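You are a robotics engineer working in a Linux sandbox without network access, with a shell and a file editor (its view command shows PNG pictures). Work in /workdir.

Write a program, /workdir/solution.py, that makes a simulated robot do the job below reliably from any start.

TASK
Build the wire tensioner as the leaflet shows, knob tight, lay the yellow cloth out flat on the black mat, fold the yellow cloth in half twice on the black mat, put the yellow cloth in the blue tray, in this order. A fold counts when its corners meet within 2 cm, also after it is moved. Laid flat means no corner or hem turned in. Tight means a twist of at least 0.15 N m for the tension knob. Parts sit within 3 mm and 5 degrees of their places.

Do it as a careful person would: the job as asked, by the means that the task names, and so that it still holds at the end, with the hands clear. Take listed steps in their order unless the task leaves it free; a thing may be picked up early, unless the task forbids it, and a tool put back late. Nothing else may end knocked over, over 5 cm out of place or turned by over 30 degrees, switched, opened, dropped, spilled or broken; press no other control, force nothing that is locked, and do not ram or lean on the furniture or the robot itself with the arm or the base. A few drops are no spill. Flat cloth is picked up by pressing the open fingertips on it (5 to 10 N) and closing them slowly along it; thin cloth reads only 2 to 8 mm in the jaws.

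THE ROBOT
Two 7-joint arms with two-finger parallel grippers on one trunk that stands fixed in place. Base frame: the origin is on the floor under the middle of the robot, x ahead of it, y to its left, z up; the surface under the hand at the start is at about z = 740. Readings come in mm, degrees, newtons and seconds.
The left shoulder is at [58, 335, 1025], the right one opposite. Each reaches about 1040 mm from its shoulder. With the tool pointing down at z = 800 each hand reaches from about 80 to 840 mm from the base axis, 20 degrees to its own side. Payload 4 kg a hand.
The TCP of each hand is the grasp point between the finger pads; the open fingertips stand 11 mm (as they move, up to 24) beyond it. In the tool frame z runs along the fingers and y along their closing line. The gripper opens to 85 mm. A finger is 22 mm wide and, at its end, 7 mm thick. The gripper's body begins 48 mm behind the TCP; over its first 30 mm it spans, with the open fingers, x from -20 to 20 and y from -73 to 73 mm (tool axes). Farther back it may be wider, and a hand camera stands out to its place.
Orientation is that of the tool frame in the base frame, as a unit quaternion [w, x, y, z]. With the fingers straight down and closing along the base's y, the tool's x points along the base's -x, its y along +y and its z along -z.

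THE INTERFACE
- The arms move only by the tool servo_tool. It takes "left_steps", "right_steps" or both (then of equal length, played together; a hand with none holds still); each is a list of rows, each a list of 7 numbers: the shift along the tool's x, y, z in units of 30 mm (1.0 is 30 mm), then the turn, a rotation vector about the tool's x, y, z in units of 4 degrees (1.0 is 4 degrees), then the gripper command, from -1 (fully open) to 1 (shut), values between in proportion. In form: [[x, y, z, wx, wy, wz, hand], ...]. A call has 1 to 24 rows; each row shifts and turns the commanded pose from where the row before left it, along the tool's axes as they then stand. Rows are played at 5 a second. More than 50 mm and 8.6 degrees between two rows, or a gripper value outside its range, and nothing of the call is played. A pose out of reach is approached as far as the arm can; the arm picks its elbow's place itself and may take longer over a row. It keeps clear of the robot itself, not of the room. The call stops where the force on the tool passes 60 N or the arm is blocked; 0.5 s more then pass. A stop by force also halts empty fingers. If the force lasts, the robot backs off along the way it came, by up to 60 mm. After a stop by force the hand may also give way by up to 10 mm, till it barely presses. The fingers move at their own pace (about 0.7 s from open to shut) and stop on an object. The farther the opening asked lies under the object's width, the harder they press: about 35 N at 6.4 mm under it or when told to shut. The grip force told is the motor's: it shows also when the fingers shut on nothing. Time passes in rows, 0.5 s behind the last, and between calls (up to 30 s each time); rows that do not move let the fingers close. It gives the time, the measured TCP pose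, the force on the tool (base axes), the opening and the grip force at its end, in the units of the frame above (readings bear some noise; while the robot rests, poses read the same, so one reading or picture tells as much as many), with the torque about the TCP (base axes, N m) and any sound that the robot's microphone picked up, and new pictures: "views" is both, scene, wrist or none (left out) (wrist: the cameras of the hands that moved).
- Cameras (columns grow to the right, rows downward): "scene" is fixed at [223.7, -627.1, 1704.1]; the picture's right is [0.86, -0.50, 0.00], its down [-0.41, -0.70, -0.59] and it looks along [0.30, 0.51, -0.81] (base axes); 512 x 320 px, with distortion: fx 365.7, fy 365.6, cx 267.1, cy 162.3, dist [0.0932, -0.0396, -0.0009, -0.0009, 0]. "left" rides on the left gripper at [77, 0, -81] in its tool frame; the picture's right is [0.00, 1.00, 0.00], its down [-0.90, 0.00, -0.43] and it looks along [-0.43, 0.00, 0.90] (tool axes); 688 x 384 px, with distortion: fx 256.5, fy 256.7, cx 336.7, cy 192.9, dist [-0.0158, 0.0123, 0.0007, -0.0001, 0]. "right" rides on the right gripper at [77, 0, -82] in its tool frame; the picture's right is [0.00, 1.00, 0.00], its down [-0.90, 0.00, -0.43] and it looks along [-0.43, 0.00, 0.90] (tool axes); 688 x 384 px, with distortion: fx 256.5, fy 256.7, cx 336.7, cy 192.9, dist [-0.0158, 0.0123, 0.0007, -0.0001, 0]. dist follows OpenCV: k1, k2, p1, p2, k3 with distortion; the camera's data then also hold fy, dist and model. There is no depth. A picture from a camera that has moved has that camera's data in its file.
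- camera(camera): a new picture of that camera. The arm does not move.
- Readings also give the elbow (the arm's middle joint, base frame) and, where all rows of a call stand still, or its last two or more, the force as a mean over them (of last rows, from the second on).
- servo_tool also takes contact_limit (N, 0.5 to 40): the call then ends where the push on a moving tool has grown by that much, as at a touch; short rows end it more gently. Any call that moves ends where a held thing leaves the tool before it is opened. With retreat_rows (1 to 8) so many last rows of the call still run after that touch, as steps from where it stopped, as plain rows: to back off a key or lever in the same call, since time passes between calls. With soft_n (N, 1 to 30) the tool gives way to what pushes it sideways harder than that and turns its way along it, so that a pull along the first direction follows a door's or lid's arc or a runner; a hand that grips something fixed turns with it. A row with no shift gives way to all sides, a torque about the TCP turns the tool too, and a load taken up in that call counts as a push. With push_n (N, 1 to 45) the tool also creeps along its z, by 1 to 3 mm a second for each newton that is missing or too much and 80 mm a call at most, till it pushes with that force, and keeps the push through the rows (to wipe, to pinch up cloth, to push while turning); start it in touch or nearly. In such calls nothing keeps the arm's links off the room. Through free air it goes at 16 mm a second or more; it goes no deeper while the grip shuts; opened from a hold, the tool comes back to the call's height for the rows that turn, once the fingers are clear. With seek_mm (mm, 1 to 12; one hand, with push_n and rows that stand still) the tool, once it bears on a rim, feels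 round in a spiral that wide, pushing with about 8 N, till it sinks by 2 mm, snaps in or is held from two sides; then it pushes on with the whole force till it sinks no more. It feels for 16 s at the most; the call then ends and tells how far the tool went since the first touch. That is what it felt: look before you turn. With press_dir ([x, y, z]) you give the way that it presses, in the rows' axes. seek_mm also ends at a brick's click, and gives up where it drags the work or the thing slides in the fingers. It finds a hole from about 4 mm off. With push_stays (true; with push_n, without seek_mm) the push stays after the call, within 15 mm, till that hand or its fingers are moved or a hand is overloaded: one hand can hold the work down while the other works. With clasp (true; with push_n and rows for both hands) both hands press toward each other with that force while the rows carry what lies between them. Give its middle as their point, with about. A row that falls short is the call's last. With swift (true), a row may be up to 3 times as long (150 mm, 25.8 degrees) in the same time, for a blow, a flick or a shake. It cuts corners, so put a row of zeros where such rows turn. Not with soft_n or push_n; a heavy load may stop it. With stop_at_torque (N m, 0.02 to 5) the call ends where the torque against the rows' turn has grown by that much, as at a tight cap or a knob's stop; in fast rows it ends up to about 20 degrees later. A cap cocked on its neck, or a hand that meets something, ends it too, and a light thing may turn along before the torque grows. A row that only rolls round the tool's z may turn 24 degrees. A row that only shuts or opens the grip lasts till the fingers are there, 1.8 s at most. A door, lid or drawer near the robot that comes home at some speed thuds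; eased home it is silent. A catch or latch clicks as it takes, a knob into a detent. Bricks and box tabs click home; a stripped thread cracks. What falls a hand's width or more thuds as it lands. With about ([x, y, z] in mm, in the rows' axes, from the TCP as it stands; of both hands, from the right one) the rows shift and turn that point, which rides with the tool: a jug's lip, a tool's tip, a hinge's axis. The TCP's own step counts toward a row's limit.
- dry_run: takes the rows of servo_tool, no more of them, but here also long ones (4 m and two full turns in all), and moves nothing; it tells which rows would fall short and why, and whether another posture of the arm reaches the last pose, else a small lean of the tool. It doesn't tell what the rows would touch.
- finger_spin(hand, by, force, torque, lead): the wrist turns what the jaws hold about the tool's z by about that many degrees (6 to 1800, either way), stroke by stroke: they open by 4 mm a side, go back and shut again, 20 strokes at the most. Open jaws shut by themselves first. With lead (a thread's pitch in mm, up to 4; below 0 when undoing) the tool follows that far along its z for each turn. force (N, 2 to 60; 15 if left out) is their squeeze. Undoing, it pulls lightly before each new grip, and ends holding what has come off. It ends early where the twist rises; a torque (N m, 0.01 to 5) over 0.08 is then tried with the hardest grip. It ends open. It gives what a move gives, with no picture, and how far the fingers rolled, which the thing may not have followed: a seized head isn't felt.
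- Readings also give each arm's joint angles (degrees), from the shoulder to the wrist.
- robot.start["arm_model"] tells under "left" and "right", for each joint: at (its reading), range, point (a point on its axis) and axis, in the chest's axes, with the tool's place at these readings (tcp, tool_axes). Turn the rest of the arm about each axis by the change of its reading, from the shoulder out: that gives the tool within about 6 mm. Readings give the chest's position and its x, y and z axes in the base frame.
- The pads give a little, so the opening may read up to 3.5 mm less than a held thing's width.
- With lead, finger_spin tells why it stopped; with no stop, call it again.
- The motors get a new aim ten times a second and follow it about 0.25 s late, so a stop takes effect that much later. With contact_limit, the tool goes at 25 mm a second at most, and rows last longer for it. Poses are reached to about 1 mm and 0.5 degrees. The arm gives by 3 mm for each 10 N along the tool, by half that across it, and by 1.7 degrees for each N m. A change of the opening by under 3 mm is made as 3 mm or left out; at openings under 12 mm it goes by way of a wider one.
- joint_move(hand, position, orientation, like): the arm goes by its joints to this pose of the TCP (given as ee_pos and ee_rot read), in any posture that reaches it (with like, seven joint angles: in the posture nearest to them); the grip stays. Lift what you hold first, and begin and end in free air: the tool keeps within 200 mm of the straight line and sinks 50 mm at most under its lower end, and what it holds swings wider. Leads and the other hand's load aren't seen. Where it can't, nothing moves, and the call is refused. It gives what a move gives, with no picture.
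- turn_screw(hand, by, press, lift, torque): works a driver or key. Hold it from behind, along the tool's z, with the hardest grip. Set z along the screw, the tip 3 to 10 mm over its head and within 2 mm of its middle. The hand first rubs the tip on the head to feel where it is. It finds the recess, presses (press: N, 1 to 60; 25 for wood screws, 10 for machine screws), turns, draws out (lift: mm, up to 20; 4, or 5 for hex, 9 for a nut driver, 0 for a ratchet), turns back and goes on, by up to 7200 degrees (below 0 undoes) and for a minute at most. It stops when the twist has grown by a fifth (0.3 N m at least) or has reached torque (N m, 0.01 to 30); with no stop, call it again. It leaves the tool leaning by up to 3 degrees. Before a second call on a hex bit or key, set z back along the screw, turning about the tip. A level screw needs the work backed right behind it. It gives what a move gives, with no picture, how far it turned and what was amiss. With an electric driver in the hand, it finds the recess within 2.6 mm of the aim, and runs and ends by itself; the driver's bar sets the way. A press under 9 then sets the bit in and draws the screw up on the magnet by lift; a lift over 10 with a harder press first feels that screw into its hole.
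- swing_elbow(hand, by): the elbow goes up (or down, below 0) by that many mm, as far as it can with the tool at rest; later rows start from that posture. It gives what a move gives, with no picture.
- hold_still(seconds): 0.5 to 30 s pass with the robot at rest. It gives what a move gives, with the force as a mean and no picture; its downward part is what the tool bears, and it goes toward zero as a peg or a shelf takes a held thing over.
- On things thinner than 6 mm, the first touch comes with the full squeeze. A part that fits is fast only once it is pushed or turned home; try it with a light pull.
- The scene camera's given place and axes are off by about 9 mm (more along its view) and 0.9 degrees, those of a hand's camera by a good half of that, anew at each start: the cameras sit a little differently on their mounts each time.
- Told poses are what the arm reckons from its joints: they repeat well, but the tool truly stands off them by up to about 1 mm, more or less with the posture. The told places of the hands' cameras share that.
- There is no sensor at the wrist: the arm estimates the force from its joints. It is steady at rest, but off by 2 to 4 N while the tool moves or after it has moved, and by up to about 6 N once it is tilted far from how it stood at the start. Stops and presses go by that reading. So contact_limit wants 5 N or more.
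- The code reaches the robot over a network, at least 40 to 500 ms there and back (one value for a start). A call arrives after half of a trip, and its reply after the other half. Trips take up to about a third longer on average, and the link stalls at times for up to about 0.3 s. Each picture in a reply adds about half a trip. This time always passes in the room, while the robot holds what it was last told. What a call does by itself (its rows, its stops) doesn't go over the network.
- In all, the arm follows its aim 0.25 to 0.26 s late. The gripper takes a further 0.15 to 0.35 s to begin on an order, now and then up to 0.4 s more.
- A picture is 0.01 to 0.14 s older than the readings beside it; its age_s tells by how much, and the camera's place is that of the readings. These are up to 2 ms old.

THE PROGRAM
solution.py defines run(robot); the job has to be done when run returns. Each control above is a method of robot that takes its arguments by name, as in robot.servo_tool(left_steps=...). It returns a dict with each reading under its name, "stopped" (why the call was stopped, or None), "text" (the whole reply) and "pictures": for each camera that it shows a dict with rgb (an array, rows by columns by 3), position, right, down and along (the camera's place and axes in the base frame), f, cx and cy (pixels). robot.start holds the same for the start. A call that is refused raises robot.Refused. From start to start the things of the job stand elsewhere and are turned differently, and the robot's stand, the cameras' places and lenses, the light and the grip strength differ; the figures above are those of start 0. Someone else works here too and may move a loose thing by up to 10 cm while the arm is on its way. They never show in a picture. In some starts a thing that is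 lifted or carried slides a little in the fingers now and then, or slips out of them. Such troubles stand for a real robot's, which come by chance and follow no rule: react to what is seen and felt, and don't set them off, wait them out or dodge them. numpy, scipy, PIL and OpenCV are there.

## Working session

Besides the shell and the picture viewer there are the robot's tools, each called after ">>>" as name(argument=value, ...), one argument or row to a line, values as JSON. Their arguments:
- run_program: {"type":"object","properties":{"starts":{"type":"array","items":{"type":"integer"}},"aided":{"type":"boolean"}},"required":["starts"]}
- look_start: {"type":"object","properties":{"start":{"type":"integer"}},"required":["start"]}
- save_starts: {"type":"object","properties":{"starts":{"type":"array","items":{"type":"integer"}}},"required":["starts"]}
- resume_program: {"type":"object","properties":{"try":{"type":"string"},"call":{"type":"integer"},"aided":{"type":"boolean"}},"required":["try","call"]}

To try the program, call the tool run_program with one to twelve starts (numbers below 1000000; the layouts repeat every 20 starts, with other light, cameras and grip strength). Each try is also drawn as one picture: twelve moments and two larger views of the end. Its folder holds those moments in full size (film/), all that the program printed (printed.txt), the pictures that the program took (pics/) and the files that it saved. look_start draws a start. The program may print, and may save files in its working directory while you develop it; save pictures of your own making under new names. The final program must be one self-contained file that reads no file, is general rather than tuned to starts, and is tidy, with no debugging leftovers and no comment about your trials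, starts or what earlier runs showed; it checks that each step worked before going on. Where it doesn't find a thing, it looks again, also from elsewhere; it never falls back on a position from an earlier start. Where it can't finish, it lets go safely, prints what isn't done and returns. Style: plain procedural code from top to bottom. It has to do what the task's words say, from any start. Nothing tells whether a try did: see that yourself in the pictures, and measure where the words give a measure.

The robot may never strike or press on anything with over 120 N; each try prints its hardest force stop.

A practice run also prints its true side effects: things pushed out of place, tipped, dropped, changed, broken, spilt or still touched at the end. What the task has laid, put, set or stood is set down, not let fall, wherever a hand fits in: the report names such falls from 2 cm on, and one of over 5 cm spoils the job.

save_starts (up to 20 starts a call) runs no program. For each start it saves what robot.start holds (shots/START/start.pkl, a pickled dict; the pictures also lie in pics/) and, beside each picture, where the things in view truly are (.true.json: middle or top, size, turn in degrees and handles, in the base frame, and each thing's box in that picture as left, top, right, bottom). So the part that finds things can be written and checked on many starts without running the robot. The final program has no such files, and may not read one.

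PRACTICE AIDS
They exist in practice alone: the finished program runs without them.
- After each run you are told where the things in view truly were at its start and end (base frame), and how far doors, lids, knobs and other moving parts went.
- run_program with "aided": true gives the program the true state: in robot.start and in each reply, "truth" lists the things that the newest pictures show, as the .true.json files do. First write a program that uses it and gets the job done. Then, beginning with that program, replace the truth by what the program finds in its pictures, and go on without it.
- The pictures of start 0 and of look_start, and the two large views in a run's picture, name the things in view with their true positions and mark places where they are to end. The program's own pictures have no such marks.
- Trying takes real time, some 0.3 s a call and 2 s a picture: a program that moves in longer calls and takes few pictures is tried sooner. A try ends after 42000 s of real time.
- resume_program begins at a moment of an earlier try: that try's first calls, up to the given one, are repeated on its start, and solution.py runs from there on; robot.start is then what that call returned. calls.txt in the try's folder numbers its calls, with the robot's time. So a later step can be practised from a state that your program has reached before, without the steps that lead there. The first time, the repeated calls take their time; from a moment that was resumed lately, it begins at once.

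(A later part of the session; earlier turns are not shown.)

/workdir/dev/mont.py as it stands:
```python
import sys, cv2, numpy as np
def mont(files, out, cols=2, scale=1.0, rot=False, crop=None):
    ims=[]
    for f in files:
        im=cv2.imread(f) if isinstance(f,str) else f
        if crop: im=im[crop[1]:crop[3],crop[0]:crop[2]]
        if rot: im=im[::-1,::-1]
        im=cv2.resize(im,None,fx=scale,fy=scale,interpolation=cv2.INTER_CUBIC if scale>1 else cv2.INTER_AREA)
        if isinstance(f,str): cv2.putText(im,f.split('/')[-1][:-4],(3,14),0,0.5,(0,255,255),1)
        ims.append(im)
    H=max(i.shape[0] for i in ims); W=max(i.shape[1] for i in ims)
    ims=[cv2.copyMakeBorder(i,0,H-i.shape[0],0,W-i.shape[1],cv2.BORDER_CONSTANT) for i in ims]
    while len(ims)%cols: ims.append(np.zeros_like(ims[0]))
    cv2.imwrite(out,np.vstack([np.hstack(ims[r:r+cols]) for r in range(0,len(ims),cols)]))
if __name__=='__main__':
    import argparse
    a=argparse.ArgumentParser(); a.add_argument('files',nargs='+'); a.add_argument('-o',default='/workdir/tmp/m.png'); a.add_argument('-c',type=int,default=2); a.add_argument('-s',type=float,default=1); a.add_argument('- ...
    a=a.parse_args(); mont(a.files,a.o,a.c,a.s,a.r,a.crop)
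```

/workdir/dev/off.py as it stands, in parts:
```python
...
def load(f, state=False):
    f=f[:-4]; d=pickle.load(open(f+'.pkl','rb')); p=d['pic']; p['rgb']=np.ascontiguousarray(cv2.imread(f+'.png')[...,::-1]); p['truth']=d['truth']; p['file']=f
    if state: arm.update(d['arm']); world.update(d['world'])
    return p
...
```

View /workdir/tmp/m.png

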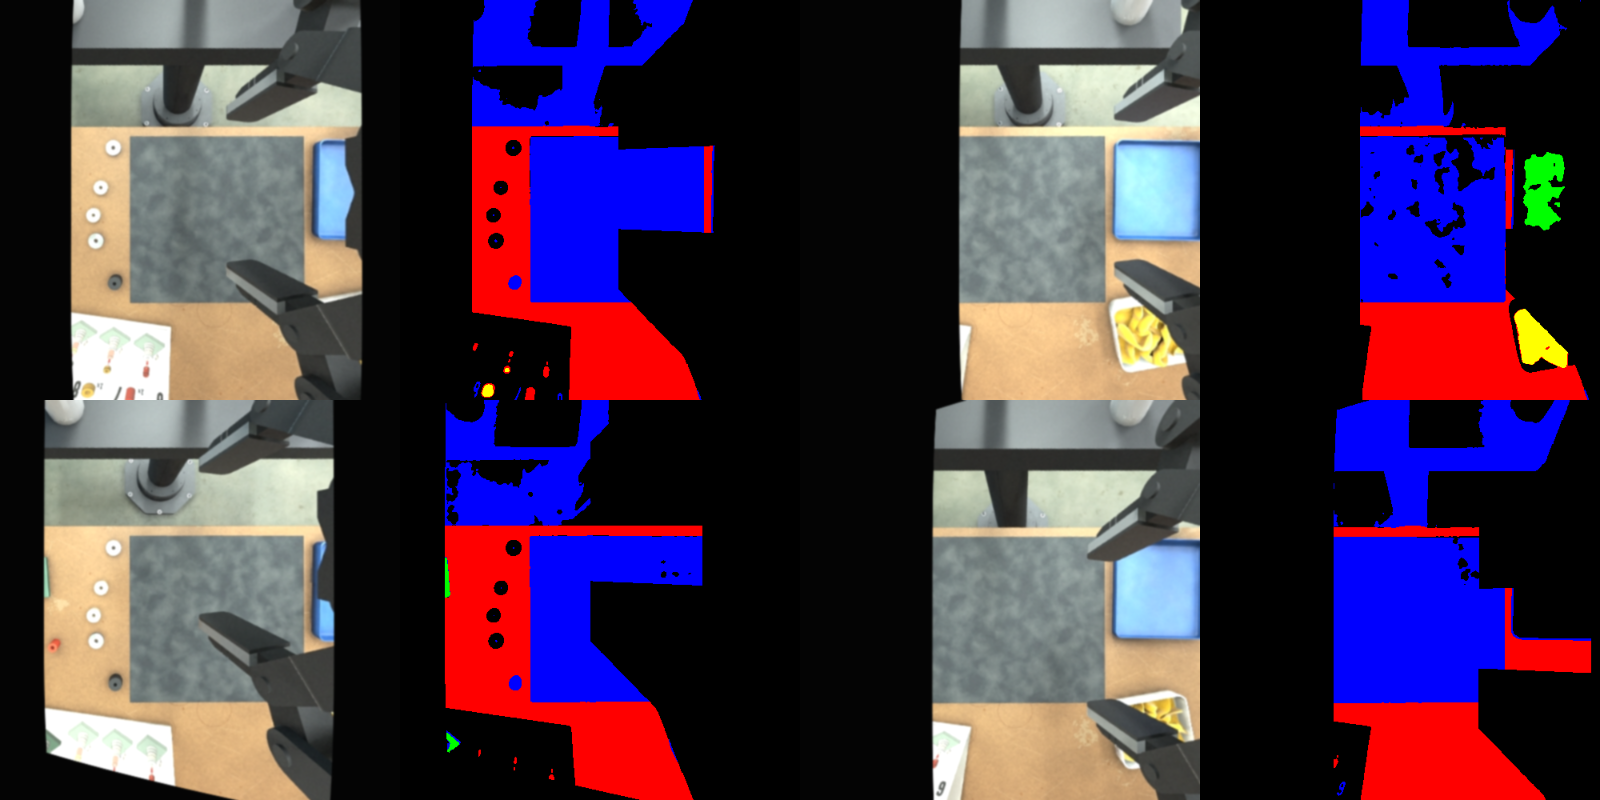

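```bash
cd /workdir/dev; cat p4_tensioner.py | sed -n 1,530p
```

```text
# ---------------------------------------------------------------- building the tensioner

def over_stud():
    """The TCP height at which a held part clears the stud."""
    return world["table"] + STUD_HEIGHT + 42


def remember(picture, centre, half):
    """Update the lists of loose parts and the foot's place from a picture."""
    foot = foot_in(picture, centre, half)
    if foot and not (world["foot"] and distance(foot["middle"], world["foot"]["middle"]) < 15):
        world["foot"] = foot
    seen = parts_in(picture, centre, half)
    if world["foot"]:
        seen = [part for part in seen if distance(part["top"], world["foot"]["middle"]) > 30]
    world["parts"] = distinct(seen + world["parts"])
    return seen


def note_on_mat(kind, xy):
    """Add a part that was set down on the mat to the list of loose parts, as the next to be taken."""
    top = with_z(xy, world["mat_z"] + PARTS[kind]["height"])
    world["parts"].insert(0, {"kind": kind, "top": top, "radius": PARTS[kind]["radius"], "score": 1})


def search_table(wide):
    """Look over the table beside the mat for the foot and the loose parts; if wide, over the mat and farther out too.

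    Returns the pictures."""
    spots = [(-90, -250), (90, -250), (90, -430), (-90, -430)]
    if wide:
        spots = [(0, 100), (0, -80)] + spots[:3] + [(60, -580), (-120, -580)] + spots[3:]
    world["parts"], tall, pictures = [], [], []
    arm["right"]["grip"] = -1.0
    for spot in spots:
        xy = world["mat"]["middle"] + spot
        travel("right", viewing_pose(xy, world["table"] + 330, -90, 15), over_stud() + 60, step=48, within=15)
        pictures.append(shoot("right"))
        remember(pictures[-1], xy + (0, -60), 300)
        rgb, valid, origin = top_view(pictures[-1], xy + (200, 0), 240, world["table"], 4.0)
        pale = valid & is_paper(rgb) & (rgb[..., 0] > rgb[..., 2])
        tall.append(origin + 4.0 * np.argwhere(opened(closed(pale, 3), 9))[::5])
    tall = np.vstack(tall)
    world["leaflet"] = tall[tall[:, 0] > world["mat"]["middle"][0] + 100]
    log("search", [(p["kind"], p["top"][:2].round().tolist(), round(p["score"], 2)) for p in world["parts"]], world["foot"], len(world["leaflet"]))
    return pictures


def room_for_hand(xy, yaw, gap, low, tall, middling=()):
    """The least distance from the fingers to low things, from the knuckles and camera to middling ones, and from all to tall ones."""
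    room, higher = 40.0, [*middling, *tall]
    shapes = [(low, (0, 0), (11, gap / 2 + 9)), (higher, (0, 0), (22, gap / 2 + 38)), (higher, (-65, 0), (35, 25)),
              (tall, (0, 0), (42, 42))]
    for things, middle, half_sides in shapes:
        for points, radius in things:
            if len(points):
                offsets = np.atleast_2d(points)[:, :2] - xy[:2]
                local = np.column_stack([offsets @ heading(yaw), offsets @ heading(yaw + 90)]) - middle
                beyond = np.abs(local) - half_sides
                outside = np.linalg.norm(np.maximum(beyond, 0), axis=1) + np.minimum(beyond.max(1), 0)
                room = min(room, outside.min() - radius)
    return room


def plate_points():
    foot = world["foot"]
    along, across = heading(foot["yaw"]), heading(foot["yaw"] + 90)
    return [foot["middle"] + a * along + b * across for a in np.linspace(-50, 50, 7) for b in np.linspace(-40, 40, 6)]


def eyelet_place():
    return world["foot"]["middle"] + EYELET_OFFSET * heading(world["foot"]["yaw"])


def room_at_part(part, yaw, gap):
    """How much room the hand has at this part, of which no more than it needs is counted."""
    middle = world["foot"]["middle"]
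    low = [([middle], HUB_RADIUS) if on_plate(part["top"]) else (plate_points(), 2), ([eyelet_place()], 12)]
    low += [([other["top"]], other["radius"]) for other in world["parts"] if distance(other["top"], part["top"]) > 15]
    return min(room_for_hand(part["top"], yaw, gap, low, [(world["leaflet"], -25)], [([middle], 8)]), 18)


def picking_yaw(part, gap):
    """The yaw that leaves the most room round the hand at this part; of equally good ones, one that needs little turning."""
    target = stacking_yaw()
    return max(wrist_yaws("right", part["top"], 0.0, 10.0), key=lambda yaw: room_at_part(part, yaw, gap) - 0.02 * abs(yaw - target))


def stacking_yaw():
    """A yaw that keeps the fingers off the foot's eyelet and the camera off the leaflet."""
    foot = world["foot"]
    options = [(yaw, off) for off in (-25, 0, 25) for yaw in wrist_yaws("right", foot["middle"], foot["yaw"] + off)]
    return max(options, key=lambda o: min(room_for_hand(foot["middle"], o[0], 55, [], [(world["leaflet"], -25)]), 25)
               - 0.05 * abs(o[0] + 80) - 0.15 * abs(o[1]))[0]


def inspect_part(part, gap):
    """Look at a part from straight above. Returns it as now seen, with the yaw to take it at, or None if it is gone."""
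    for _ in range(3):
        yaw = picking_yaw(part, gap)
        travel("right", viewing_pose(part["top"][:2] - 10 * heading(yaw), over_stud() + 81, yaw), over_stud())
        world["parts"] = [other for other in world["parts"] if distance(other["top"], part["top"]) > 25]
        seen = [other for other in remember(shoot("right"), part["top"], 150) if other["kind"] == part["kind"]]
        if not seen:
            return None
        before, part = part, min(seen, key=lambda other: distance(other["top"], part["top"]))
        if distance(part["top"], before["top"]) < 15:
            return dict(part, yaw=yaw)
    return None


def holding(kind):
    """Whether the right hand presses on something as wide as this part."""
    shape = PARTS[kind]
    return -shape["gives"] < arm["right"]["gap"] - 2 * shape["radius"] < 2 and arm["right"]["squeeze"] > 2


def rim_seen(picture, kind, top, play=2.0, clearly=0.52):
    """Whether the picture shows the rim of such a part round this point."""
    log("rim", kind, *fit_circle(picture, top, PARTS[kind]["radius"], play, 0.0)[::2])
    return fit_circle(picture, top, PARTS[kind]["radius"], play, 0.0)[2] > clearly


def shift_in_hand(picture, kind, top):
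    """How far from this point of the tool frame a picture shows the middle of the held part's top, by its rim and its hole."""
    shape, axes, tcp = PARTS[kind], axes_of(picture["pose"]), picture["pose"][:3]
    bevel = tcp + axes @ (top + [0, 0, 0.9])
    rgb, valid, origin = top_view(picture, bevel, 30, bevel[2], 0.5)
    field = edge_field(rgb, np.ones_like(valid), 1.2)
    field /= np.abs(field) + 0.3
    score = ring_response(field, 2 * shape["radius"]) + ring_response(field, 2 * shape["hole"])
    shifts = (with_z(origin + 0.5 * np.moveaxis(np.indices(score.shape), 0, -1), bevel[2]) - bevel) @ axes
    score *= (np.abs(shifts[..., 0]) < 9) & (np.abs(shifts[..., 1]) < 2.5)
    log("in hand", top, shifts[np.unravel_index(score.argmax(), score.shape)], score.max(), arm["right"]["gap"])
    return shifts[np.unravel_index(score.argmax(), score.shape)] * [1, 1, 0] * (score.max() > 0.7)


def come_down(part, pose, gap):
    """Bring the hand to a pose just over a part, feeling its way down where there is little room. Returns whether it got there."""
    if room_at_part(part, pose[3], gap) > 8 and distance(part["top"], world["foot"]["middle"]) > 75:
        return travel("right", pose, over_stud(), within=1.5)
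    travel("right", pose_at(pose, over_stud(), pose[3]), over_stud(), within=1.5)
    return not lower("right", pose, 5, 9) and go("right", pose, within=1.5)


def take_part(part, gap, askew):
    """Grip a part low down by its rim and lift it; unless it lies askew, only if its rim is seen between the fingers.

    Returns how it is held (where its top's middle should lie in the tool frame, and how far from there it is seen), or None."""
    kind, shape = part["kind"], PARTS[part["kind"]]
    floor = part["top"][2] - shape["height"]
    grasp = pose_at(part["top"], floor + 1.5 + tip_reach(2 * shape["radius"] - 2), part["yaw"])
    held, above = None, pose_at(grasp, grasp[2] + shape["height"] + 6, grasp[3])
    if come_down(part, above, gap) and (askew or rim_seen(shoot("right"), kind, part["top"])):
        lower("right", grasp, 5, 9)
        if arm["right"]["pose"][2] < grasp[2] + 2.5:
            set_jaws({"right": shape["jaws"]})
            pose = arm["right"]["pose"]
            log("gripped", kind, arm["right"]["gap"], arm["right"]["squeeze"], pose - grasp, arm["right"]["force"])
            top = axes_of(pose).T @ (part["top"] - pose[:3]) * [1, 0, 1]
            held = {"top": top, "shift": shift_in_hand(shoot("right"), kind, top)}
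    if held and holding(kind):
        go("right", at_height("right", grasp[2] + 12), step=12, within=8)
    else:
        set_jaws({"right": gap})
    go("right", at_height("right", over_stud()))
    return held if holding(kind) else None


def pushes_at(xy):
    return [push for push in world["pushes"] if distance(push["place"], xy) < 8]


def plan_push(xy, turn, length, yaw):
    """A push of the part that lies here, so far along this bearing: the fingertips' way, and how bad it is.

    A push counts as worse the more it is like earlier ones that left the part lying here."""
    foot, goal = world["foot"], xy + length * heading(turn)
    way, tips = np.linspace(xy, goal, 12), np.linspace(xy - 31 * heading(turn), goal - 24 * heading(turn), 6)
    things = [([foot["middle"]], HUB_RADIUS), ([eyelet_place()], 12)]
    things += [([part["top"][:2]], part["radius"]) for part in world["parts"]]
    crowding = sum(max(min(radius + 21, distance(xy, place)) - np.linalg.norm(way - place, axis=1).min(), 0)
                   for places, radius in things for place in places)
    crowding += max(within_rectangle(goal, foot) + 42, 0) + 60 - np.linalg.norm(world["leaflet"] - goal, axis=1).min(initial=60)
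    room = min(room_for_hand(point, yaw, 0, things, [(world["leaflet"], -25)], [([foot["middle"]], 8)]) for point in tips)
    over_plate = within_rectangle(tips, foot).max() > -13
    crowding += 2 * max(4 - room, 0) + 1.5 * over_plate * max(-14 - within_rectangle(xy, foot), 0)
    handy = over_table(goal - (30, 0)) and distance(goal, SHOULDER["right"]) < WRIST_REACH
    alike = sum(int(abs(wrap(turn - push["turn"])) < 50) + int(over_plate == push["over plate"]) for push in pushes_at(xy))
    return {"place": xy, "turn": turn, "yaw": yaw, "tips": tips, "over plate": over_plate,
            "cost": length + 8 * crowding + 100 * alike + 1000 * (not handy)}


def push_clear(xy):
    """Push the part that lies here to a free place, with the shut fingertips."""
    world["parts"] = [other for other in world["parts"] if distance(other["top"], xy) > 15]
    pushes = [plan_push(xy, turn, length, yaw) for turn, length in product(range(0, 360, 15), range(30, 140, 20))
              for yaw in wrist_yaws("right", xy, turn + 90)]
    push = min(pushes, key=lambda push: push["cost"])
    world["pushes"].append(push)
    first, last = (tip_pose("right", point, 1 + PLATE_HEIGHT * push["over plate"], push["yaw"]) for point in push["tips"][[0, -1]])
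    arm["right"]["grip"] = 1.0
    travel("right", pose_at(first, over_stud(), first[3], first[4:]), over_stud(), within=1.5)
    lower("right", first, 5, 8)
    if miss("right", first) < 5:
        lower("right", last, 5, 8)
    log("SLID", xy, push["tips"][-1] + 24 * heading(push["turn"]), "cost", round(push["cost"]), push["over plate"], round(miss("right", first)), round(miss("right", last)))
    go("right", at_height("right", over_stud()))


def clear_foot():
    """Push whatever part has fallen on the foot, or against it, away from there. Returns the last picture of the foot."""
    for _ in range(6):
        middle = world["foot"]["middle"]
        travel("right", viewing_pose(middle, over_stud() + 105, stacking_yaw(), 15), over_stud(), within=10)
        picture = shoot("right")
        places = holes_in(picture, middle, 100) + [part["top"][:2] for part in remember(picture, middle, 190)]
        fallen = [xy for xy in places if distance(xy, middle) > 26 and within_rectangle(xy, world["foot"]) > -22]
        fallen = sorted((xy for xy in fallen if len(pushes_at(xy)) < 6), key=lambda xy: len(pushes_at(xy)))
        if distance(world["foot"]["middle"], middle) < 15:
            if not fallen:
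                break
            push_clear(fallen[0])
    return picture


def tipped_parts(kind, pictures):
    """What may be parts of this kind on their sides in these pictures, and is nothing else that is known; the likeliest first."""
    known = [(world["foot"]["middle"], 30), *((part["top"], 16) for part in world["parts"])]
    seen = [part for picture in pictures for part in tipped_in(picture, kind, picture["pose"], 260)]
    return distinct([part for part in seen if all(distance(part["top"], place) > radius for place, radius in known)
                     and (np.linalg.norm(world["leaflet"] - part["top"][:2], axis=1) > 20).all()])


def stand_up(part):
    """Take a part that lies on its side, and set it down on the mat with the hand leaning so far that it comes to stand.

    Where there is no room to take it by its rim, it is only brought there by its ends. Returns whether such a part was there."""
    kind, shape, yaw = part["kind"], PARTS[part["kind"]], stacking_yaw()
    radius, gap = shape["radius"], 2 * shape["radius"] + 16
    arm["right"]["grip"] = grip_for(gap)
    for _ in range(2):
        travel("right", viewing_pose(part["top"], over_stud() + 90, yaw, 12), over_stud(), within=10)
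        seen = [other for other in tipped_parts(kind, [shoot("right")]) if distance(other["top"], part["top"]) < 30]
        if not seen:
            return False
        part = seen[0]
    yaw = max(wrist_yaws("right", part["top"], part["axis"], 90.0),
              key=lambda yaw: room_at_part(part, yaw, gap) - 0.25 * abs(wrap(yaw - part["axis"], 180)))
    grasp = pose_at(part["top"], part["top"][2] - radius - 5 + tip_reach(2 * radius), yaw)
    if not come_down(part, pose_at(grasp, grasp[2] + radius + 10, yaw), gap):
        push_clear(part["top"][:2])
        return True
    lower("right", grasp, 5, 9)
    set_jaws({"right": shape["jaws"]})
    log("TIPPED", part, yaw, arm["right"]["pose"] - grasp, arm["right"]["gap"])
    if arm["right"]["gap"] > 2 * radius + 3:
        set_jaws({"right": gap})
    spot, toward = world["mat"]["middle"] + (90, -90), heading(-30)
    pose = pose_at(spot, world["mat_z"] + 0.53 * radius + 0.42 * shape["height"], bearing(toward) - 180, lean_toward(toward, 58))
    pose[:3] -= (tip_reach(2 * radius) - 5) * axes_of(pose)[:, 2]
    upright, above = pose_at(spot, world["mat_z"] + 75, pose[3]), pose_at(pose, pose[2] + 20, pose[3], pose[4:])
    travel("right", upright, over_stud(), step=28)
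    if arm["right"]["squeeze"] > 2 and arm["right"]["gap"] > 4:
        go("right", above, step=28)
        lower("right", pose, 3, 8)
        log("STOOD", arm["right"]["pose"] - pose, arm["right"]["gap"], arm["right"]["joints"], arm["right"]["force"])
        set_jaws({"right": gap}, 4)
        go("right", pose_at(pose[:2] - 15 * toward, upright[2], pose[3], pose[4:]), upright)
    note_on_mat(kind, spot)
    return True


def fetch(kind):
    """Find a part of this kind and pick it up; one that leans or lies on its side is first stood on the mat.

    Returns how it is held."""
    gap = 2 * PARTS[kind]["radius"] + 16
    searches, misses = 0, 0
    for _ in range(30):
        known = [part for part in world["parts"] if part["kind"] == kind]
        if not known:
            if searches == 3:
                break
            pictures = [clear_foot()] + search_table(wide=searches > 0)
            searches += 1
            if all(part["kind"] != kind for part in world["parts"]) and any(map(stand_up, tipped_parts(kind, pictures)[:5])):
                searches = 1
            continue
        arm["right"]["grip"] = grip_for(gap)
        part = inspect_part(known[0], gap)
        if part is None:
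            continue
        held = take_part(part, gap, misses > 2)
        if held is None:
            misses, searches = misses + 1, 0
            if misses > 1 or within_rectangle(part["top"], world["foot"]) > -part["radius"] - 15:
                push_clear(part["top"][:2])
            continue
        world["parts"] = [other for other in world["parts"] if distance(other["top"], part["top"]) > 15]
        if misses <= 2:
            return held
        set_aside(kind)
        misses = 0
    raise Trouble("the %s could not be found and picked up" % kind)


def set_aside(kind):
    """Set the held part down on the mat, to be taken afresh from there."""
    shape, spot, yaw = PARTS[kind], world["mat"]["middle"] - (0, 60), arm["right"]["pose"][3]
    travel("right", pose_at(spot, world["mat_z"] + 45, yaw), over_stud())
    lower("right", pose_at(spot, world["mat_z"] + tip_reach(arm["right"]["gap"]) + 1, yaw), 4, 7)
    set_jaws({"right": 2 * shape["radius"] + 16})
    log("SET ASIDE", kind)
    note_on_mat(kind, spot)


def stud_in(picture):
    """Keep the stud's top and direction from a picture taken straight above it. Returns whether it was seen."""
    foot = world["foot"]
    under = [surface_under(point) for point in plate_points()]
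    floor = np.mean([np.mean(under), np.max(under)])
    base, _, sure = fit_circle(picture, with_z(foot["middle"], floor + HUB_HEIGHT), HUB_RADIUS, 3.0, 0.0)
    base = base if sure > 0.5 else with_z(foot["middle"], base[2])
    fits = [fit_circle(picture, with_z(base[:2] + shift, floor + STUD_HEIGHT), STUD_RADIUS, 1.5, 0.5)
            for shift in [np.zeros(2), *(2.8 * heading(np.arange(0, 360, 60)).T)]]
    top, _, quality = max(fits, key=lambda fit: fit[2])
    log("stud", foot["middle"], base, sure, top, quality, np.ptp(under))
    world["stud"] = top
    world["axis"] = unit(top - base) if np.ptp(under) else np.array([0.0, 0.0, 1.0])
    return quality > 0.55


def locate_stud():
    """Look at the stud from straight above. Returns the picture, or None if it is not found."""
    for offset in (14, 14, 8, 18, 3, 11):
        aim, yaw = world["foot"]["middle"], stacking_yaw()
        travel("right", viewing_pose(aim - offset * heading(yaw), over_stud() + 81, yaw), over_stud(), step=28)
        picture = shoot("right")
        foot = foot_in(picture, aim, 190)
        if foot is None:
            go("right", viewing_pose(aim - 40 * heading(yaw), world["table"] + 340, yaw, 10), within=15)
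            world["foot"] = foot_in(shoot("right"), aim, 260) or world["foot"]
            continue
        world["foot"] = foot
        if distance(foot["middle"], aim) < 9 and stud_in(picture):
            return picture
    return None


def foot_in_place(picture):
    """Whether what this picture shows of the foot's plate lies where the plate was last seen."""
    green, origin = green_in(picture, world["foot"]["middle"], 130)
    depths = within_rectangle(origin + np.argwhere(largest(green)), world["foot"])
    log("in place", len(depths), (depths < -3).sum())
    return len(depths) > 1500 and np.mean(depths < -4) < 0.02


def pose_on_stud(point, depth, yaw):
    """The pose, with the tool along the stud, that puts a point of the tool frame this far down the stud's axis."""
    axis = world["axis"]
    pose = pose_at((0, 0), 0, yaw, lean_toward(-axis, np.degrees(np.arccos(min(axis[2], 1.0)))))
    pose[:3] = world["stud"] - depth * axis - axes_of(pose) @ point
    return pose


def depth_on_stud(point):
    pose = arm["right"]["pose"]
    return float((world["stud"] - pose[:3] - axes_of(pose) @ point) @ world["axis"])


def bring_over_stud(kind, held):
    """Hold the part just over the stud. Returns the middle of its underside in the tool frame, or None if it has slid or is lost."""
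    under = held["top"] + held["shift"] / 2 + [0, 0, PARTS[kind]["height"]]
    for _ in range(4):
        picture = locate_stud() if holding(kind) else None
        if picture is None or not holding(kind):
            return None
        yaw = picture["pose"][3]
        go("right", pose_on_stud(under, -14, yaw), pose_on_stud(under, -6, yaw), within=0.7)
        picture = shoot("right")
        if not holding(kind) or distance(shift_in_hand(picture, kind, held["top"]), held["shift"]) > 1.7:
            return None
        if foot_in_place(picture):
            go("right", pose_on_stud(under, -4, yaw), within=0.6)
            return under
    return None


def thread_on(kind, held, seat):
    """Slide the held part down the stud, whose top stands seat above the stack, till it rests there or the palm is near.

    Returns whether it has come so far."""
    under = bring_over_stud(kind, held)
    if under is None:
        return False
    yaw = arm["right"]["pose"][3]
    touched = lower("right", pose_on_stud(under, min(8, seat - 1.5), yaw), 2, 6)
    log("enter", touched, depth_on_stud(under), arm["right"]["force"])
    if touched and holding(kind) and depth_on_stud(under) < 4:
        hold("right", 5, push_n=8, seek_mm=4)
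        log("seek", depth_on_stud(under))
        under[:2] = (axes_of(arm["right"]["pose"]).T @ (world["stud"] - arm["right"]["pose"][:3]))[:2]
    if depth_on_stud(under) < 4 or not holding(kind):
        return False
    goal = min(seat + 1.5, PALM_ROOM + under[2])
    if depth_on_stud(under) < goal:
        lower("right", pose_on_stud(under, goal, yaw), 5, 14)
    if depth_on_stud(under) < goal - 8:
        lower("right", pose_on_stud(under, goal, yaw), 5, 20)
    log("down", depth_on_stud(under), seat, arm["right"]["force"])
    return depth_on_stud(under) > max(goal - 8, 4.5)


def on_stack(kind, seat, threaded=True):
    """Let go, rise and see whether such a part now lies on the stack; one that was not felt going on has to show more clearly."""
    play, clearly = (2.0, 0.52) if kind == KNOB else (1.0, 0.59 if threaded else 0.68)
    set_jaws({"right": 2 * PARTS[kind]["radius"] + 14})
    go("right", at_height("right", over_stud()))
    top = world["stud"] - (seat - PARTS[kind]["height"]) * world["axis"]
    for turn in (0, 180):
        yaw = wrist_yaws("right", top, arm["right"]["pose"][3] + turn, 360)[:1] or [arm["right"]["pose"][3]]
        go("right", pose_at(top, over_stud(), yaw[0]))
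        if rim_seen(shoot("right"), kind, top, play, clearly):
            return True
    return False


def stroke_left():
    """How far the right wrist can still turn clockwise."""
    return arm["right"]["pose"][3] - middle_yaw("right", arm["right"]["pose"]) + 125


def turn_knob(angle, step, **options):
    """Turn the held knob, pressing on it so that the foot stays put. Returns whether it met a twist, and how far it went."""
    before = arm["right"]["pose"][3]
    stopped = roll("right", angle, step, push_n=10, **options)
    world["knob turned"] += before - arm["right"]["pose"][3]
    log("stroke", bool(stopped), round(before - arm["right"]["pose"][3]), round(world["knob turned"]), arm["right"]["pose"][:3], arm["right"]["force"], arm["right"]["torque"][2])
    return bool(stopped), before - arm["right"]["pose"][3]


def stack_part(kind, seat):
    """Put a part of this kind on the stud, whose top stands seat above where the part comes to rest."""
    for _ in range(8):
        world["knob turned"] = 0.0
        threaded = thread_on(kind, fetch(kind), seat)
        if not threaded:
            go("right", at_height("right", over_stud()))
            if holding(kind):
                set_aside(kind)
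                continue
        elif kind == KNOB and holding(kind):
            turn_knob(np.clip(stroke_left(), 24, 240), 12, stop_at_torque=0.45)
        if on_stack(kind, seat, threaded):
            return
        clear_foot()
        if locate_stud() and on_stack(kind, seat, threaded):
            return
    raise Trouble("the %s is not on the stud" % kind)


def grip_knob(seat):
    """Take the knob afresh where it now stands on the stud, the wrist wound back for a full stroke. Returns the hand's height."""
    depth = min(THREAD_START + THREAD_PITCH * world["knob turned"] / 360, seat)
    under = np.array([0.0, 0.0, tip_reach(31) + 0.5])
    yaw = middle_yaw("right", world["stud"]) + 115
    set_jaws({"right": 2 * PARTS[KNOB]["radius"] + 14})
    if yaw - arm["right"]["pose"][3] > 10:
        roll("right", arm["right"]["pose"][3] - yaw, 23)
    pose = pose_on_stud(under, depth, yaw)
    go("right", pose_at(pose, arm["right"]["pose"][2], yaw, pose[4:]), within=1.5)
    lower("right", pose, 5, 9)
    set_jaws({"right": 0})
    log("knob", arm["right"]["pose"] - pose, arm["right"]["gap"], arm["right"]["force"], arm["right"]["torque"][2])
    if not holding(KNOB):
        set_jaws({"right": 2 * PARTS[KNOB]["radius"] + 14})
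        raise Trouble("the knob could not be gripped on the stud")
    return arm["right"]["pose"][2]


def tighten_knob(seat):
    """Screw the knob down till it clearly resists with more than the twist asked for.

    The wrist feels that twist; where the grip is too weak to give it, the fingers slip round the knob and sink down it."""
    full_travel = 360 * (seat - THREAD_START) / THREAD_PITCH
    met, signs, level = False, 0, grip_knob(seat)
    for _ in range(90):
        near_seat = world["knob turned"] > full_travel - 300
        if world["knob turned"] > full_travel + 720:
            break
        if stroke_left() < 55:
            level = grip_knob(seat)
        if met and near_seat:
            met, went = turn_knob(24, 3, stop_at_torque=0.3)
            seated = met and went < 12
        else:
            met = turn_knob(min(stroke_left() - 25, 72 if near_seat else 240), 12, stop_at_torque=0.3 if near_seat else 0.45)[0]
            seated = False
        slipped = near_seat and arm["right"]["pose"][2] < level - 9
        if seated and not slipped:
            turn_knob(18, 2)
        if seated or slipped:
            loaded = arm["right"]["torque"][2]
            set_jaws({"right": 2 * PARTS[KNOB]["radius"] + 14})
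            twist = loaded - arm["right"]["torque"][2]
            signs += 2 if twist > 0.27 else 1 if twist > 0.18 or slipped else 0
            log("twist", twist, slipped, signs)
            if signs >= 2 and on_stack(KNOB, seat):
                log(DBG["truth"].get(KNOB), DBG["truth"].get("tensioner foot"))
                return
            level = grip_knob(seat)
    raise Trouble("the knob is not tight")


def build_tensioner():
    search_table(wide=False)
    if world["foot"] is None:
        search_table(wide=True)
    if world["foot"] is None or locate_stud() is None:
        raise Trouble("the tensioner's foot was not found")
    seat = STUD_HEIGHT - HUB_HEIGHT
    for kind in LEAFLET_ORDER:
        stack_part(kind, seat)
        seat -= PARTS[kind]["height"]
    stack_part(KNOB, THREAD_START)
    tighten_knob(seat)
    park("right")
```

```bash
cd /workdir/runs/131_start197; awk 'NR>195{printf "%s:%s:%s ", $1,$2,substr($4,1,1)}' calls.txt; ls pics | grep png | tail -30 | tr '\n' ' '
```

```text
196:288.2:s 197:289.3:s 198:291.0:s 199:292.5:s 200:294.0:s 201:295.8:s 202:296.8:s 203:297.7:s 204:298.1:c 205:300.2:s 206:300.6:c 207:302.8:s 208:303.2:c 209:305.0:s 210:307.1:s 211:307.6:c 212:308.6:s 213:309.9:s 214:312.3:s 215:312.7:c 216:314.4:s 217:315.3:s 218:316.2:s 219:316.7:c 220:317.7:s 221:319.4:s 222:337.3:s 223:338.3:s 224:343.0:s 225:344.8:s 226:345.7:s 227:346.6:s 228:347.1:c 229:348.1:s 230:352.0:s 231:352.9:s 232:354.7:s 233:356.5:s 234:362.8:s 235:364.5:s 236:368.2:s 237:369.1:s 238:370.1:s 239:371.4:s 240:377.7:s 241:379.4:s 242:383.1:s 243:384.0:s 244:384.9:s 245:386.3:s 246:393.2:s 247:395.0:s 248:398.6:s 249:399.6:s 250:400.5:s 251:402.0:s 252:408.4:s 253:410.1:s 254:413.7:s 255:414.7:s 256:415.6:s 257:417.3:s 258:423.6:s 259:425.5:s 260:429.2:s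 261:430.1:s 262:431.1:s 263:432.6:s 264:438.9:s 265:440.8:s 266:444.5:s 267:445.5:s 268:446.4:s 269:447.7:s 270:454.1:s 271:455.8:s 272:459.5:s 273:460.4:s 274:461.3:s 275:462.8:s 276:469.8:s 277:471.9:s 278:475.6:s 279:476.6:s 280:477.5:s 281:479.0:s 282:481.6:s 283:484.2:s 284:486.8:s 285:488.5:s 286:492.2:s 287:493.1:s 288:494.0:s 289:495.6:s 290:498.1:s 291:500.5:s 292:501.6:s 293:504.1:s 294:505.9:s 295:506.8:s 296:507.8:s 297:508.7:s 298:509.2:c 299:510.2:s 300:510.7:c 301:511.7:s 302:514.1:s 303:515.0:s 304:517.1:s 305:518.9:s 306:520.5:s 307:523.1:s 308:524.8:s 309:525.8:s 310:526.7:s 311:527.6:s 312:528.0:c 313:533.3:s 314:533.7:c 315:534.8:s 316:538.3:s 317:539.2:s 318:541.4:s 319:543.5:s 320:544.5:s 321:547.1:s 322:548.8:s 323:549.7:s 324:550.6:s 325:551.6:s 326:552.0:c 327:557.2:s 328:557.6:c 329:558.7:s 330:562.1:s 331:563.0:s 332:565.1:s 333:567.0:s 334:568.1:s 335:570.7:s 336:572.4:s 337:573.4:s 338:574.3:s 339:575.2:s 340:575.6:c 341:580.9:s 342:581.3:c 343:582.3:s 344:585.8:s 345:586.7:s 346:588.7:s 347:590.5:s 348:591.6:s 349:594.2:s 350:596.0:s 351:596.9:s 352:598.0:s 353:598.9:s 354:599.4:c 355:604.6:s 356:605.1:c 357:606.1:s 358:609.6:s 359:610.5:s 360:612.6:s 361:614.5:s 362:615.7:s 363:618.2:s 364:620.0:s 365:620.9:s 366:621.9:s 367:622.8:s 368:623.2:c 369:628.4:s 370:628.9:c 371:629.9:s 372:633.3:s 373:634.2:s 374:636.4:s 375:638.2:s 376:639.3:s 377:641.9:s 378:644.0:s 379:645.0:s 380:645.9:s 381:646.9:s 382:647.3:c 383:652.5:s 384:653.0:c 385:654.0:s 386:657.4:s 387:658.4:s 388:660.3:s 389:662.1:s 390:663.2:s 391:665.7:s 392:667.5:s 393:668.4:s 394:669.5:s 395:670.4:s 396:671.4:s 397:671.8:c 398:677.0:s 399:677.5:c 400:678.5:s 401:681.9:s 402:682.8:s 403:685.0:s 404:687.0:s 405:689.7:s 406:691.1:s 407:692.7:s 408:693.6:s 409:694.7:s 410:695.7:s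 411:696.2:c 412:701.4:s 413:701.9:c 414:702.9:s 415:706.7:s 416:707.6:s 417:709.7:s 418:711.7:s 419:714.0:s 420:715.6:s 421:716.6:s 422:719.5:s 423:723.5:j 212_right.png 214_right.png 217_right.png 222_right.png 227_right.png 239_right.png 241_right.png 243_right.png 246_right.png 251_right.png 255_right.png 265_right.png 342_right.png 344_right.png 357_right.png 359_right.png 371_right.png 374_right.png 386_right.png 388_right.png 401_right.png 403_right.png 416_right.png 418_right.png 430_right.png 433_right.png 446_right.png 448_right.png 461_right.png 463_right.png 
```

```bash
cd /workdir/dev; python3 - <<'E'
from mont import mont
import cv2,json
ims=[]
for n in (251,265,342,344,357,401,446,461):
    f=f'/workdir/runs/131_start197/pics/{n}_right.png'; im=cv2.imread(f)[:, 144:544].copy(); j=json.load(open(f[:-4]+'.json')); print(n,j['position'],j['right'])
    cv2.putText(im,str(n),(3,14),0,0.5,(0,255,255),1); ims.append(im)
mont(ims,'/workdir/tmp/m.png',4)
E
cat p3_parts.py
```

```text
251 [310.0, -240.2, 964.7] [0.8934, -0.4491, -0.0024]
265 [302.7, -332.9, 965.4] [-0.9997, 0.0242, -0.0013]
342 [376.0, -221.9, 965.3] [0.4174, -0.9087, -0.0029]
344 [376.2, -222.2, 965.8] [0.4178, -0.9086, 0.0018]
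357 [262.8, -190.0, 965.9] [0.8335, 0.5525, -0.002]
401 [256.4, -193.9, 966.3] [0.778, 0.6282, -0.0041]
446 [254.5, -195.5, 965.7] [0.7653, 0.6437, -0.0019]
461 [279.3, -181.0, 965.7] [0.9424, 0.3344, 0.0044]


# ---------------------------------------------------------------- seeing the tensioner's parts

PARTS = {
    "pressure disc": {"radius": 19.0, "height": 8.0, "hole": 4.5, "jaws": 0.0, "gives": 6.0},
    "felt pad": {"radius": 17.0, "height": 10.0, "hole": 4.2, "jaws": 22.0, "gives": 11.0},
    "buffer sleeve": {"radius": 11.0, "height": 22.0, "hole": 4.3, "jaws": 15.5, "gives": 5.5},
    "thrust collar": {"radius": 13.0, "height": 9.0, "hole": 4.5, "jaws": 0.0, "gives": 6.0},
    "tension knob": {"radius": 16.5, "height": 16.0, "hole": 3.8, "jaws": 0.0, "gives": 6.0},
}
LEAFLET_ORDER = ["pressure disc", "felt pad", "felt pad", "pressure disc", "buffer sleeve", "thrust collar"]
KNOB = "tension knob"
HOLE_RADIUS = 4.7
PLATE_SIDES = np.array([100.0, 80.0])
PLATE_HEIGHT, HUB_HEIGHT, STUD_HEIGHT = 12.0, 22.0, 103.0
HUB_RADIUS, STUD_RADIUS, EYELET_OFFSET = 22.0, 3.7, 42.0
PALM_ROOM = 46.0
THREAD_START, THREAD_PITCH = 6.6, 1.25


def edge_field(rgb, valid, sigma):
    """Each pixel's edge as a complex number: twice the edge's bearing, and a length near 1 for any clear edge."""
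    tones = blur(np.log(rgb + 12), sigma)
    down, across = np.gradient(tones, axis=(0, 1))
    field = ((down + 1j * across) ** 2).sum(-1)
    return field / (np.abs(field) + 0.002) * ndimage.binary_erosion(valid, iterations=2)


def ring_response(field, radius):
    """How fully a circle of this radius, round each pixel, runs along edges."""
    span = np.arange(-int(radius) - 3, int(radius) + 4)
    offset = span[:, None] + 1j * span[None, :]
    weight = np.exp(-0.5 * ((np.abs(offset) - radius) / 0.8) ** 2)
    kernel = weight / weight.sum() * np.exp(2j * np.angle(offset))
    return sum(cv2.filter2D(np.float32(part(field)), -1, np.float32(part(kernel))) for part in (np.real, np.imag))


def kind_by_colour(colour, wood):
    """The parts that can have this colour, judged against the wooden top in the same light."""
    red, green, blue = np.log((colour + 4) / (wood + 4))
    warmth, yellowness = red - green, green - blue
    if warmth > 0.15:
        return ["buffer sleeve"]
    if yellowness > 0.0 and green > -0.3 - 0.6 * yellowness:
        return ["thrust collar"]
    if green > 0.3:
        return ["felt pad", "thrust collar", "pressure disc"] if yellowness > -0.26 else ["pressure disc", "felt pad"]
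    if warmth > -0.1:
        return []
    return ["tension knob", "pressure disc"] if green > -0.3 else ["tension knob"]


def wood_colour(rgb, valid):
    """The colour of the wooden top as the right camera shows it: in this view or, if that has too little of it, in the last."""
    warm = valid & (warmth_of(rgb) > arm["right"]["cast"] + 0.41)
    if warm.sum() > 1500:
        world["wood"] = np.median(rgb[warm], axis=0)
    return world["wood"]


def is_paper(rgb):
    return rgb[..., 2] > 1.9 * world["wood"][2]


def printed(picture, xy, radius):
    """Whether what is seen at this place is a drawing on the leaflet: it has paper round it."""
    ring = project(picture, with_z(xy[:2] + radius * heading(np.arange(0, 360, 5)).T, world["table"]))
    valid = sample(clear_of_fingers(picture), ring) > 0.99
    return (is_paper(sample(picture["rgb"], ring)) & valid).sum() > 0.45 * valid.sum()


def fit_circle(picture, centre, radius, play, radius_play, normal=(0.0, 0.0, 1.0)):
    """The circle near a given one that runs best along edges in the picture: its centre, its radius and how well (0 to 1)."""
    first = unit(np.cross([0.0, 1.0, 0.0], normal))
    plane = np.array([first, np.cross(normal, first)])
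    spokes = heading(np.arange(0, 360, 5)).T
    span = min(1.5 * play + radius_play + 1, radius - 0.5)
    radii = radius + np.arange(-span, 1.5 * play + radius_play + 1, 0.1)
    pixels = project(picture, centre + (spokes @ plane)[:, None] * radii[None, :, None])
    tones = sample(np.log(picture["rgb"].astype(np.float32) + 12), pixels)
    edges = np.linalg.norm(ndimage.gaussian_filter1d(tones, 3, axis=1, order=1, mode="nearest"), axis=-1)
    edges /= edges.max(1, keepdims=True) + 0.002
    best, coarse = np.array([0.0, 0.0, radius]), 0.5
    for reach, stride in (([play, play, radius_play], coarse), ([coarse, coarse, min(coarse, radius_play)], 0.1)):
        grid = np.meshgrid(*[b + np.arange(-r, r + stride / 2, stride) for b, r in zip(best, reach)])
        tries = np.stack(grid, -1).reshape(-1, 3)
        along = tries[:, :2] @ spokes.T
        hits = along + np.sqrt(np.maximum(tries[:, 2:] ** 2 - (tries[:, :2] ** 2).sum(1)[:, None] + along ** 2, 0))
        index = np.clip(np.round((hits - radii[0]) / 0.1).astype(int), 0, len(radii) - 1)
        scores = edges[np.arange(len(spokes)), index].mean(1)
        best = tries[scores.argmax()]
    return centre + best[:2] @ plane, best[2], float(scores.max())


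def surface_under(xy):
    return world["mat_z"] if within_rectangle(xy, world["mat"]) > 0 else world["table"]


def over_table(points):
    """Whether these points lie beyond the table's near edge, which runs just short of the mat."""
    return np.asarray(points)[..., 0] > world["mat"]["middle"][0] - world["mat"]["sides"][0] / 2 - 15


def on_plate(xy):
    return world["foot"] is not None and within_rectangle(xy, world["foot"]) > 0


def parts_in(picture, centre, half):
    """The parts that lie flat near a place in this picture, the clearest first."""
    found = []
    for kind, shape in PARTS.items():
        rgb, valid, origin = top_view(picture, centre, half, world["table"] + shape["height"])
        field = edge_field(rgb, valid, 0.8)
        rim, hole = ring_response(field, shape["radius"]), ring_response(field, HOLE_RADIUS)
        score = 0.6 * rim + 0.4 * hole
        wood = wood_colour(rgb, valid)
        for spot in np.argwhere((score > 0.62) & (hole > 0.5) & (score == ndimage.maximum_filter(score, 15))):
            face = spot + (shape["radius"] + HOLE_RADIUS) / 2 * heading(np.arange(0, 360, 15)).T
            kinds = kind_by_colour(np.median(sample(rgb, face[:, ::-1]), axis=0), wood)
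            if kind in kinds and not printed(picture, origin + spot, 42):
                top = with_z(origin + spot, surface_under(origin + spot) + shape["height"])
                raised = on_level(picture, project(picture, top), top[2] + PLATE_HEIGHT)[0]
                top = raised if on_plate(raised) else top
                top, radius, _ = fit_circle(picture, top, shape["radius"], 2.0, 2.5)
                doubt = 0.15 * abs(radius - shape["radius"]) + 0.04 * kinds.index(kind)
                found.append({"kind": kind, "top": top, "radius": radius, "score": float(score[tuple(spot)]) - doubt})
    return distinct([part for part in found if part["score"] > 0.45])


def distinct(parts):
    kept = []
    for part in sorted(parts, key=lambda part: -part["score"]):
        if all(distance(part["top"], other["top"]) > 20 for other in kept):
            kept.append(part)
    return kept


def green_in(picture, centre, half):
    """Where a top view at the height of the foot's plate is green, and the place of its first pixel."""
    rgb, valid, origin = top_view(picture, centre, half, world["table"] + PLATE_HEIGHT)
    red, green, blue = np.moveaxis(np.log((blur(rgb, 1.0) + 4) / (wood_colour(rgb, valid) + 4)), -1, 0)
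    valid &= over_table(origin + np.moveaxis(np.indices(valid.shape), 0, -1))
    return opened(valid & (green - red > 0.27) & (2 * green - red - blue > 0.12), 2), origin


def eyelet_bearing(picture, middle, yaw):
    """Toward which end of the plate its pale eyelet stands; as it was seen before, if both ends or neither show something pale."""
    before = heading(world["foot"]["yaw"] if world["foot"] else yaw)
    ends = {end: top_view(picture, middle + EYELET_OFFSET * heading(end), 8, world["table"] + 42)[0] for end in (yaw, yaw + 180)}
    return max(ends, key=lambda end: (np.mean(ends[end].min(-1) > 1.7 * world["wood"][2]) > 0.05, heading(end) @ before))


def foot_in(picture, centre, half):
    """The green plate of the tensioner's foot in this picture, with the hub in its middle, or None.

    Its yaw runs along its long side, toward the pale eyelet. What is missing of it is taken to lie beyond the picture's near edge."""
    green, origin = green_in(picture, centre, half)
    labels, count = ndimage.label(green)
    for label in range(1, count + 1):
        region = labels == label
        if not 3300 < region.sum() < 9500:
            continue
        plate = rectangle_of(region, origin, 1.0)
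        if plate["sides"][1] > plate["sides"][0]:
            plate.update(sides=plate["sides"][::-1], yaw=plate["yaw"] + 90)
        missing = PLATE_SIDES - plate["sides"]
        hub = not region[tuple(np.int32(plate["middle"] - origin))]
        if hub and -12 < missing.min() and missing.max() < 16 and not printed(picture, plate["middle"], 75):
            axes = np.array([heading(plate["yaw"]), heading(plate["yaw"] + 90)])
            back = np.maximum(missing - 2, 0) / 2 * (axes @ heading(picture["pose"][3]))
            middle = plate["middle"] - back @ axes
            return {"middle": middle, "sides": PLATE_SIDES, "yaw": eyelet_bearing(picture, middle, plate["yaw"])}
    return None


def axis_of_tipped(kind, box, shading):
    """The bearing of a tipped part's axis: along its short side or, where its sides are alike, the way its shading stays the same."""
    if 2 * PARTS[kind]["radius"] > PARTS[kind]["height"] + 5:
        return box["yaw"] + 90 * (box["sides"][0] > box["sides"][1])
    return box["yaw"] + 90 * ((shading * np.exp(-2j * np.radians(box["yaw"]))).real > 0)


def tipped_in(picture, kind, centre, half):
    """What may be parts of this kind on their sides near a place: things of that size and colour that stand out from the ground."""
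    radius, height = PARTS[kind]["radius"], PARTS[kind]["height"]
    rgb, valid, origin = top_view(picture, centre, half, world["table"] + 14)
    wood, tones, field = wood_colour(rgb, valid), np.log(blur(rgb, 1.0) + 4), edge_field(rgb, valid, 0.8)
    change = tones - np.log(cv2.medianBlur(np.uint8(rgb), 61) + 4.0)
    odd = (np.ptp(change, axis=-1) > 0.25) | (change[..., 1] * (-1 if kind == KNOB else 1) > 0.25)
    odd &= (np.ptp(tones - np.log(wood + 4), axis=-1) > 0.3) & ~green_in(picture, centre, half)[0]
    labels = ndimage.label(opened(closed(opened(odd | ~valid, 1), 3), 3))[0]
    sizes, found = np.bincount(labels.ravel()), []
    for label in np.flatnonzero((150 < sizes) & (sizes < 1350)):
        region = labels == label
        box = rectangle_of(region, origin, 1.0)
        xy, (short, long) = box["middle"], np.sort(box["sides"])
        if sizes[label] < 0.68 * short * long or not over_table(xy) or printed(picture, xy, 42):
            continue
        kinds = kind_by_colour(np.median(rgb[region], axis=0), wood)
        if kind in kinds[:3 if radius > 15 else 1] and 1.55 * radius < long < 2 * radius + 12 and short > height - 3:
            found.append({"kind": kind, "top": with_z(xy, surface_under(xy) + PLATE_HEIGHT * on_plate(xy) + 2 * radius),
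                          "axis": axis_of_tipped(kind, box, field[ndimage.binary_erosion(region, iterations=4)].sum()),
                          "radius": radius, "score": -abs(long - 2 * radius) - 0.5 * abs(short - height)})
    return found


def holes_in(picture, centre, half):
    """The places near this one where a part shows its dark hole, also one that leans or lies on another; the clearest first."""
    rgb, valid, origin = top_view(picture, centre, half, world["table"] + 18)
    hole, grey = ring_response(edge_field(rgb, valid, 0.8), HOLE_RADIUS), np.log(rgb.mean(-1) + 12)
    found = (hole > 0.55) & (hole == ndimage.maximum_filter(hole, 15)) & (blur(grey, 2) < blur(grey, 6) - 0.1)
    found &= blur(green_in(picture, centre, half)[0], 5) < 0.25
    return [origin + spot for spot in sorted(np.argwhere(found), key=lambda spot: -hole[tuple(spot)])]
```

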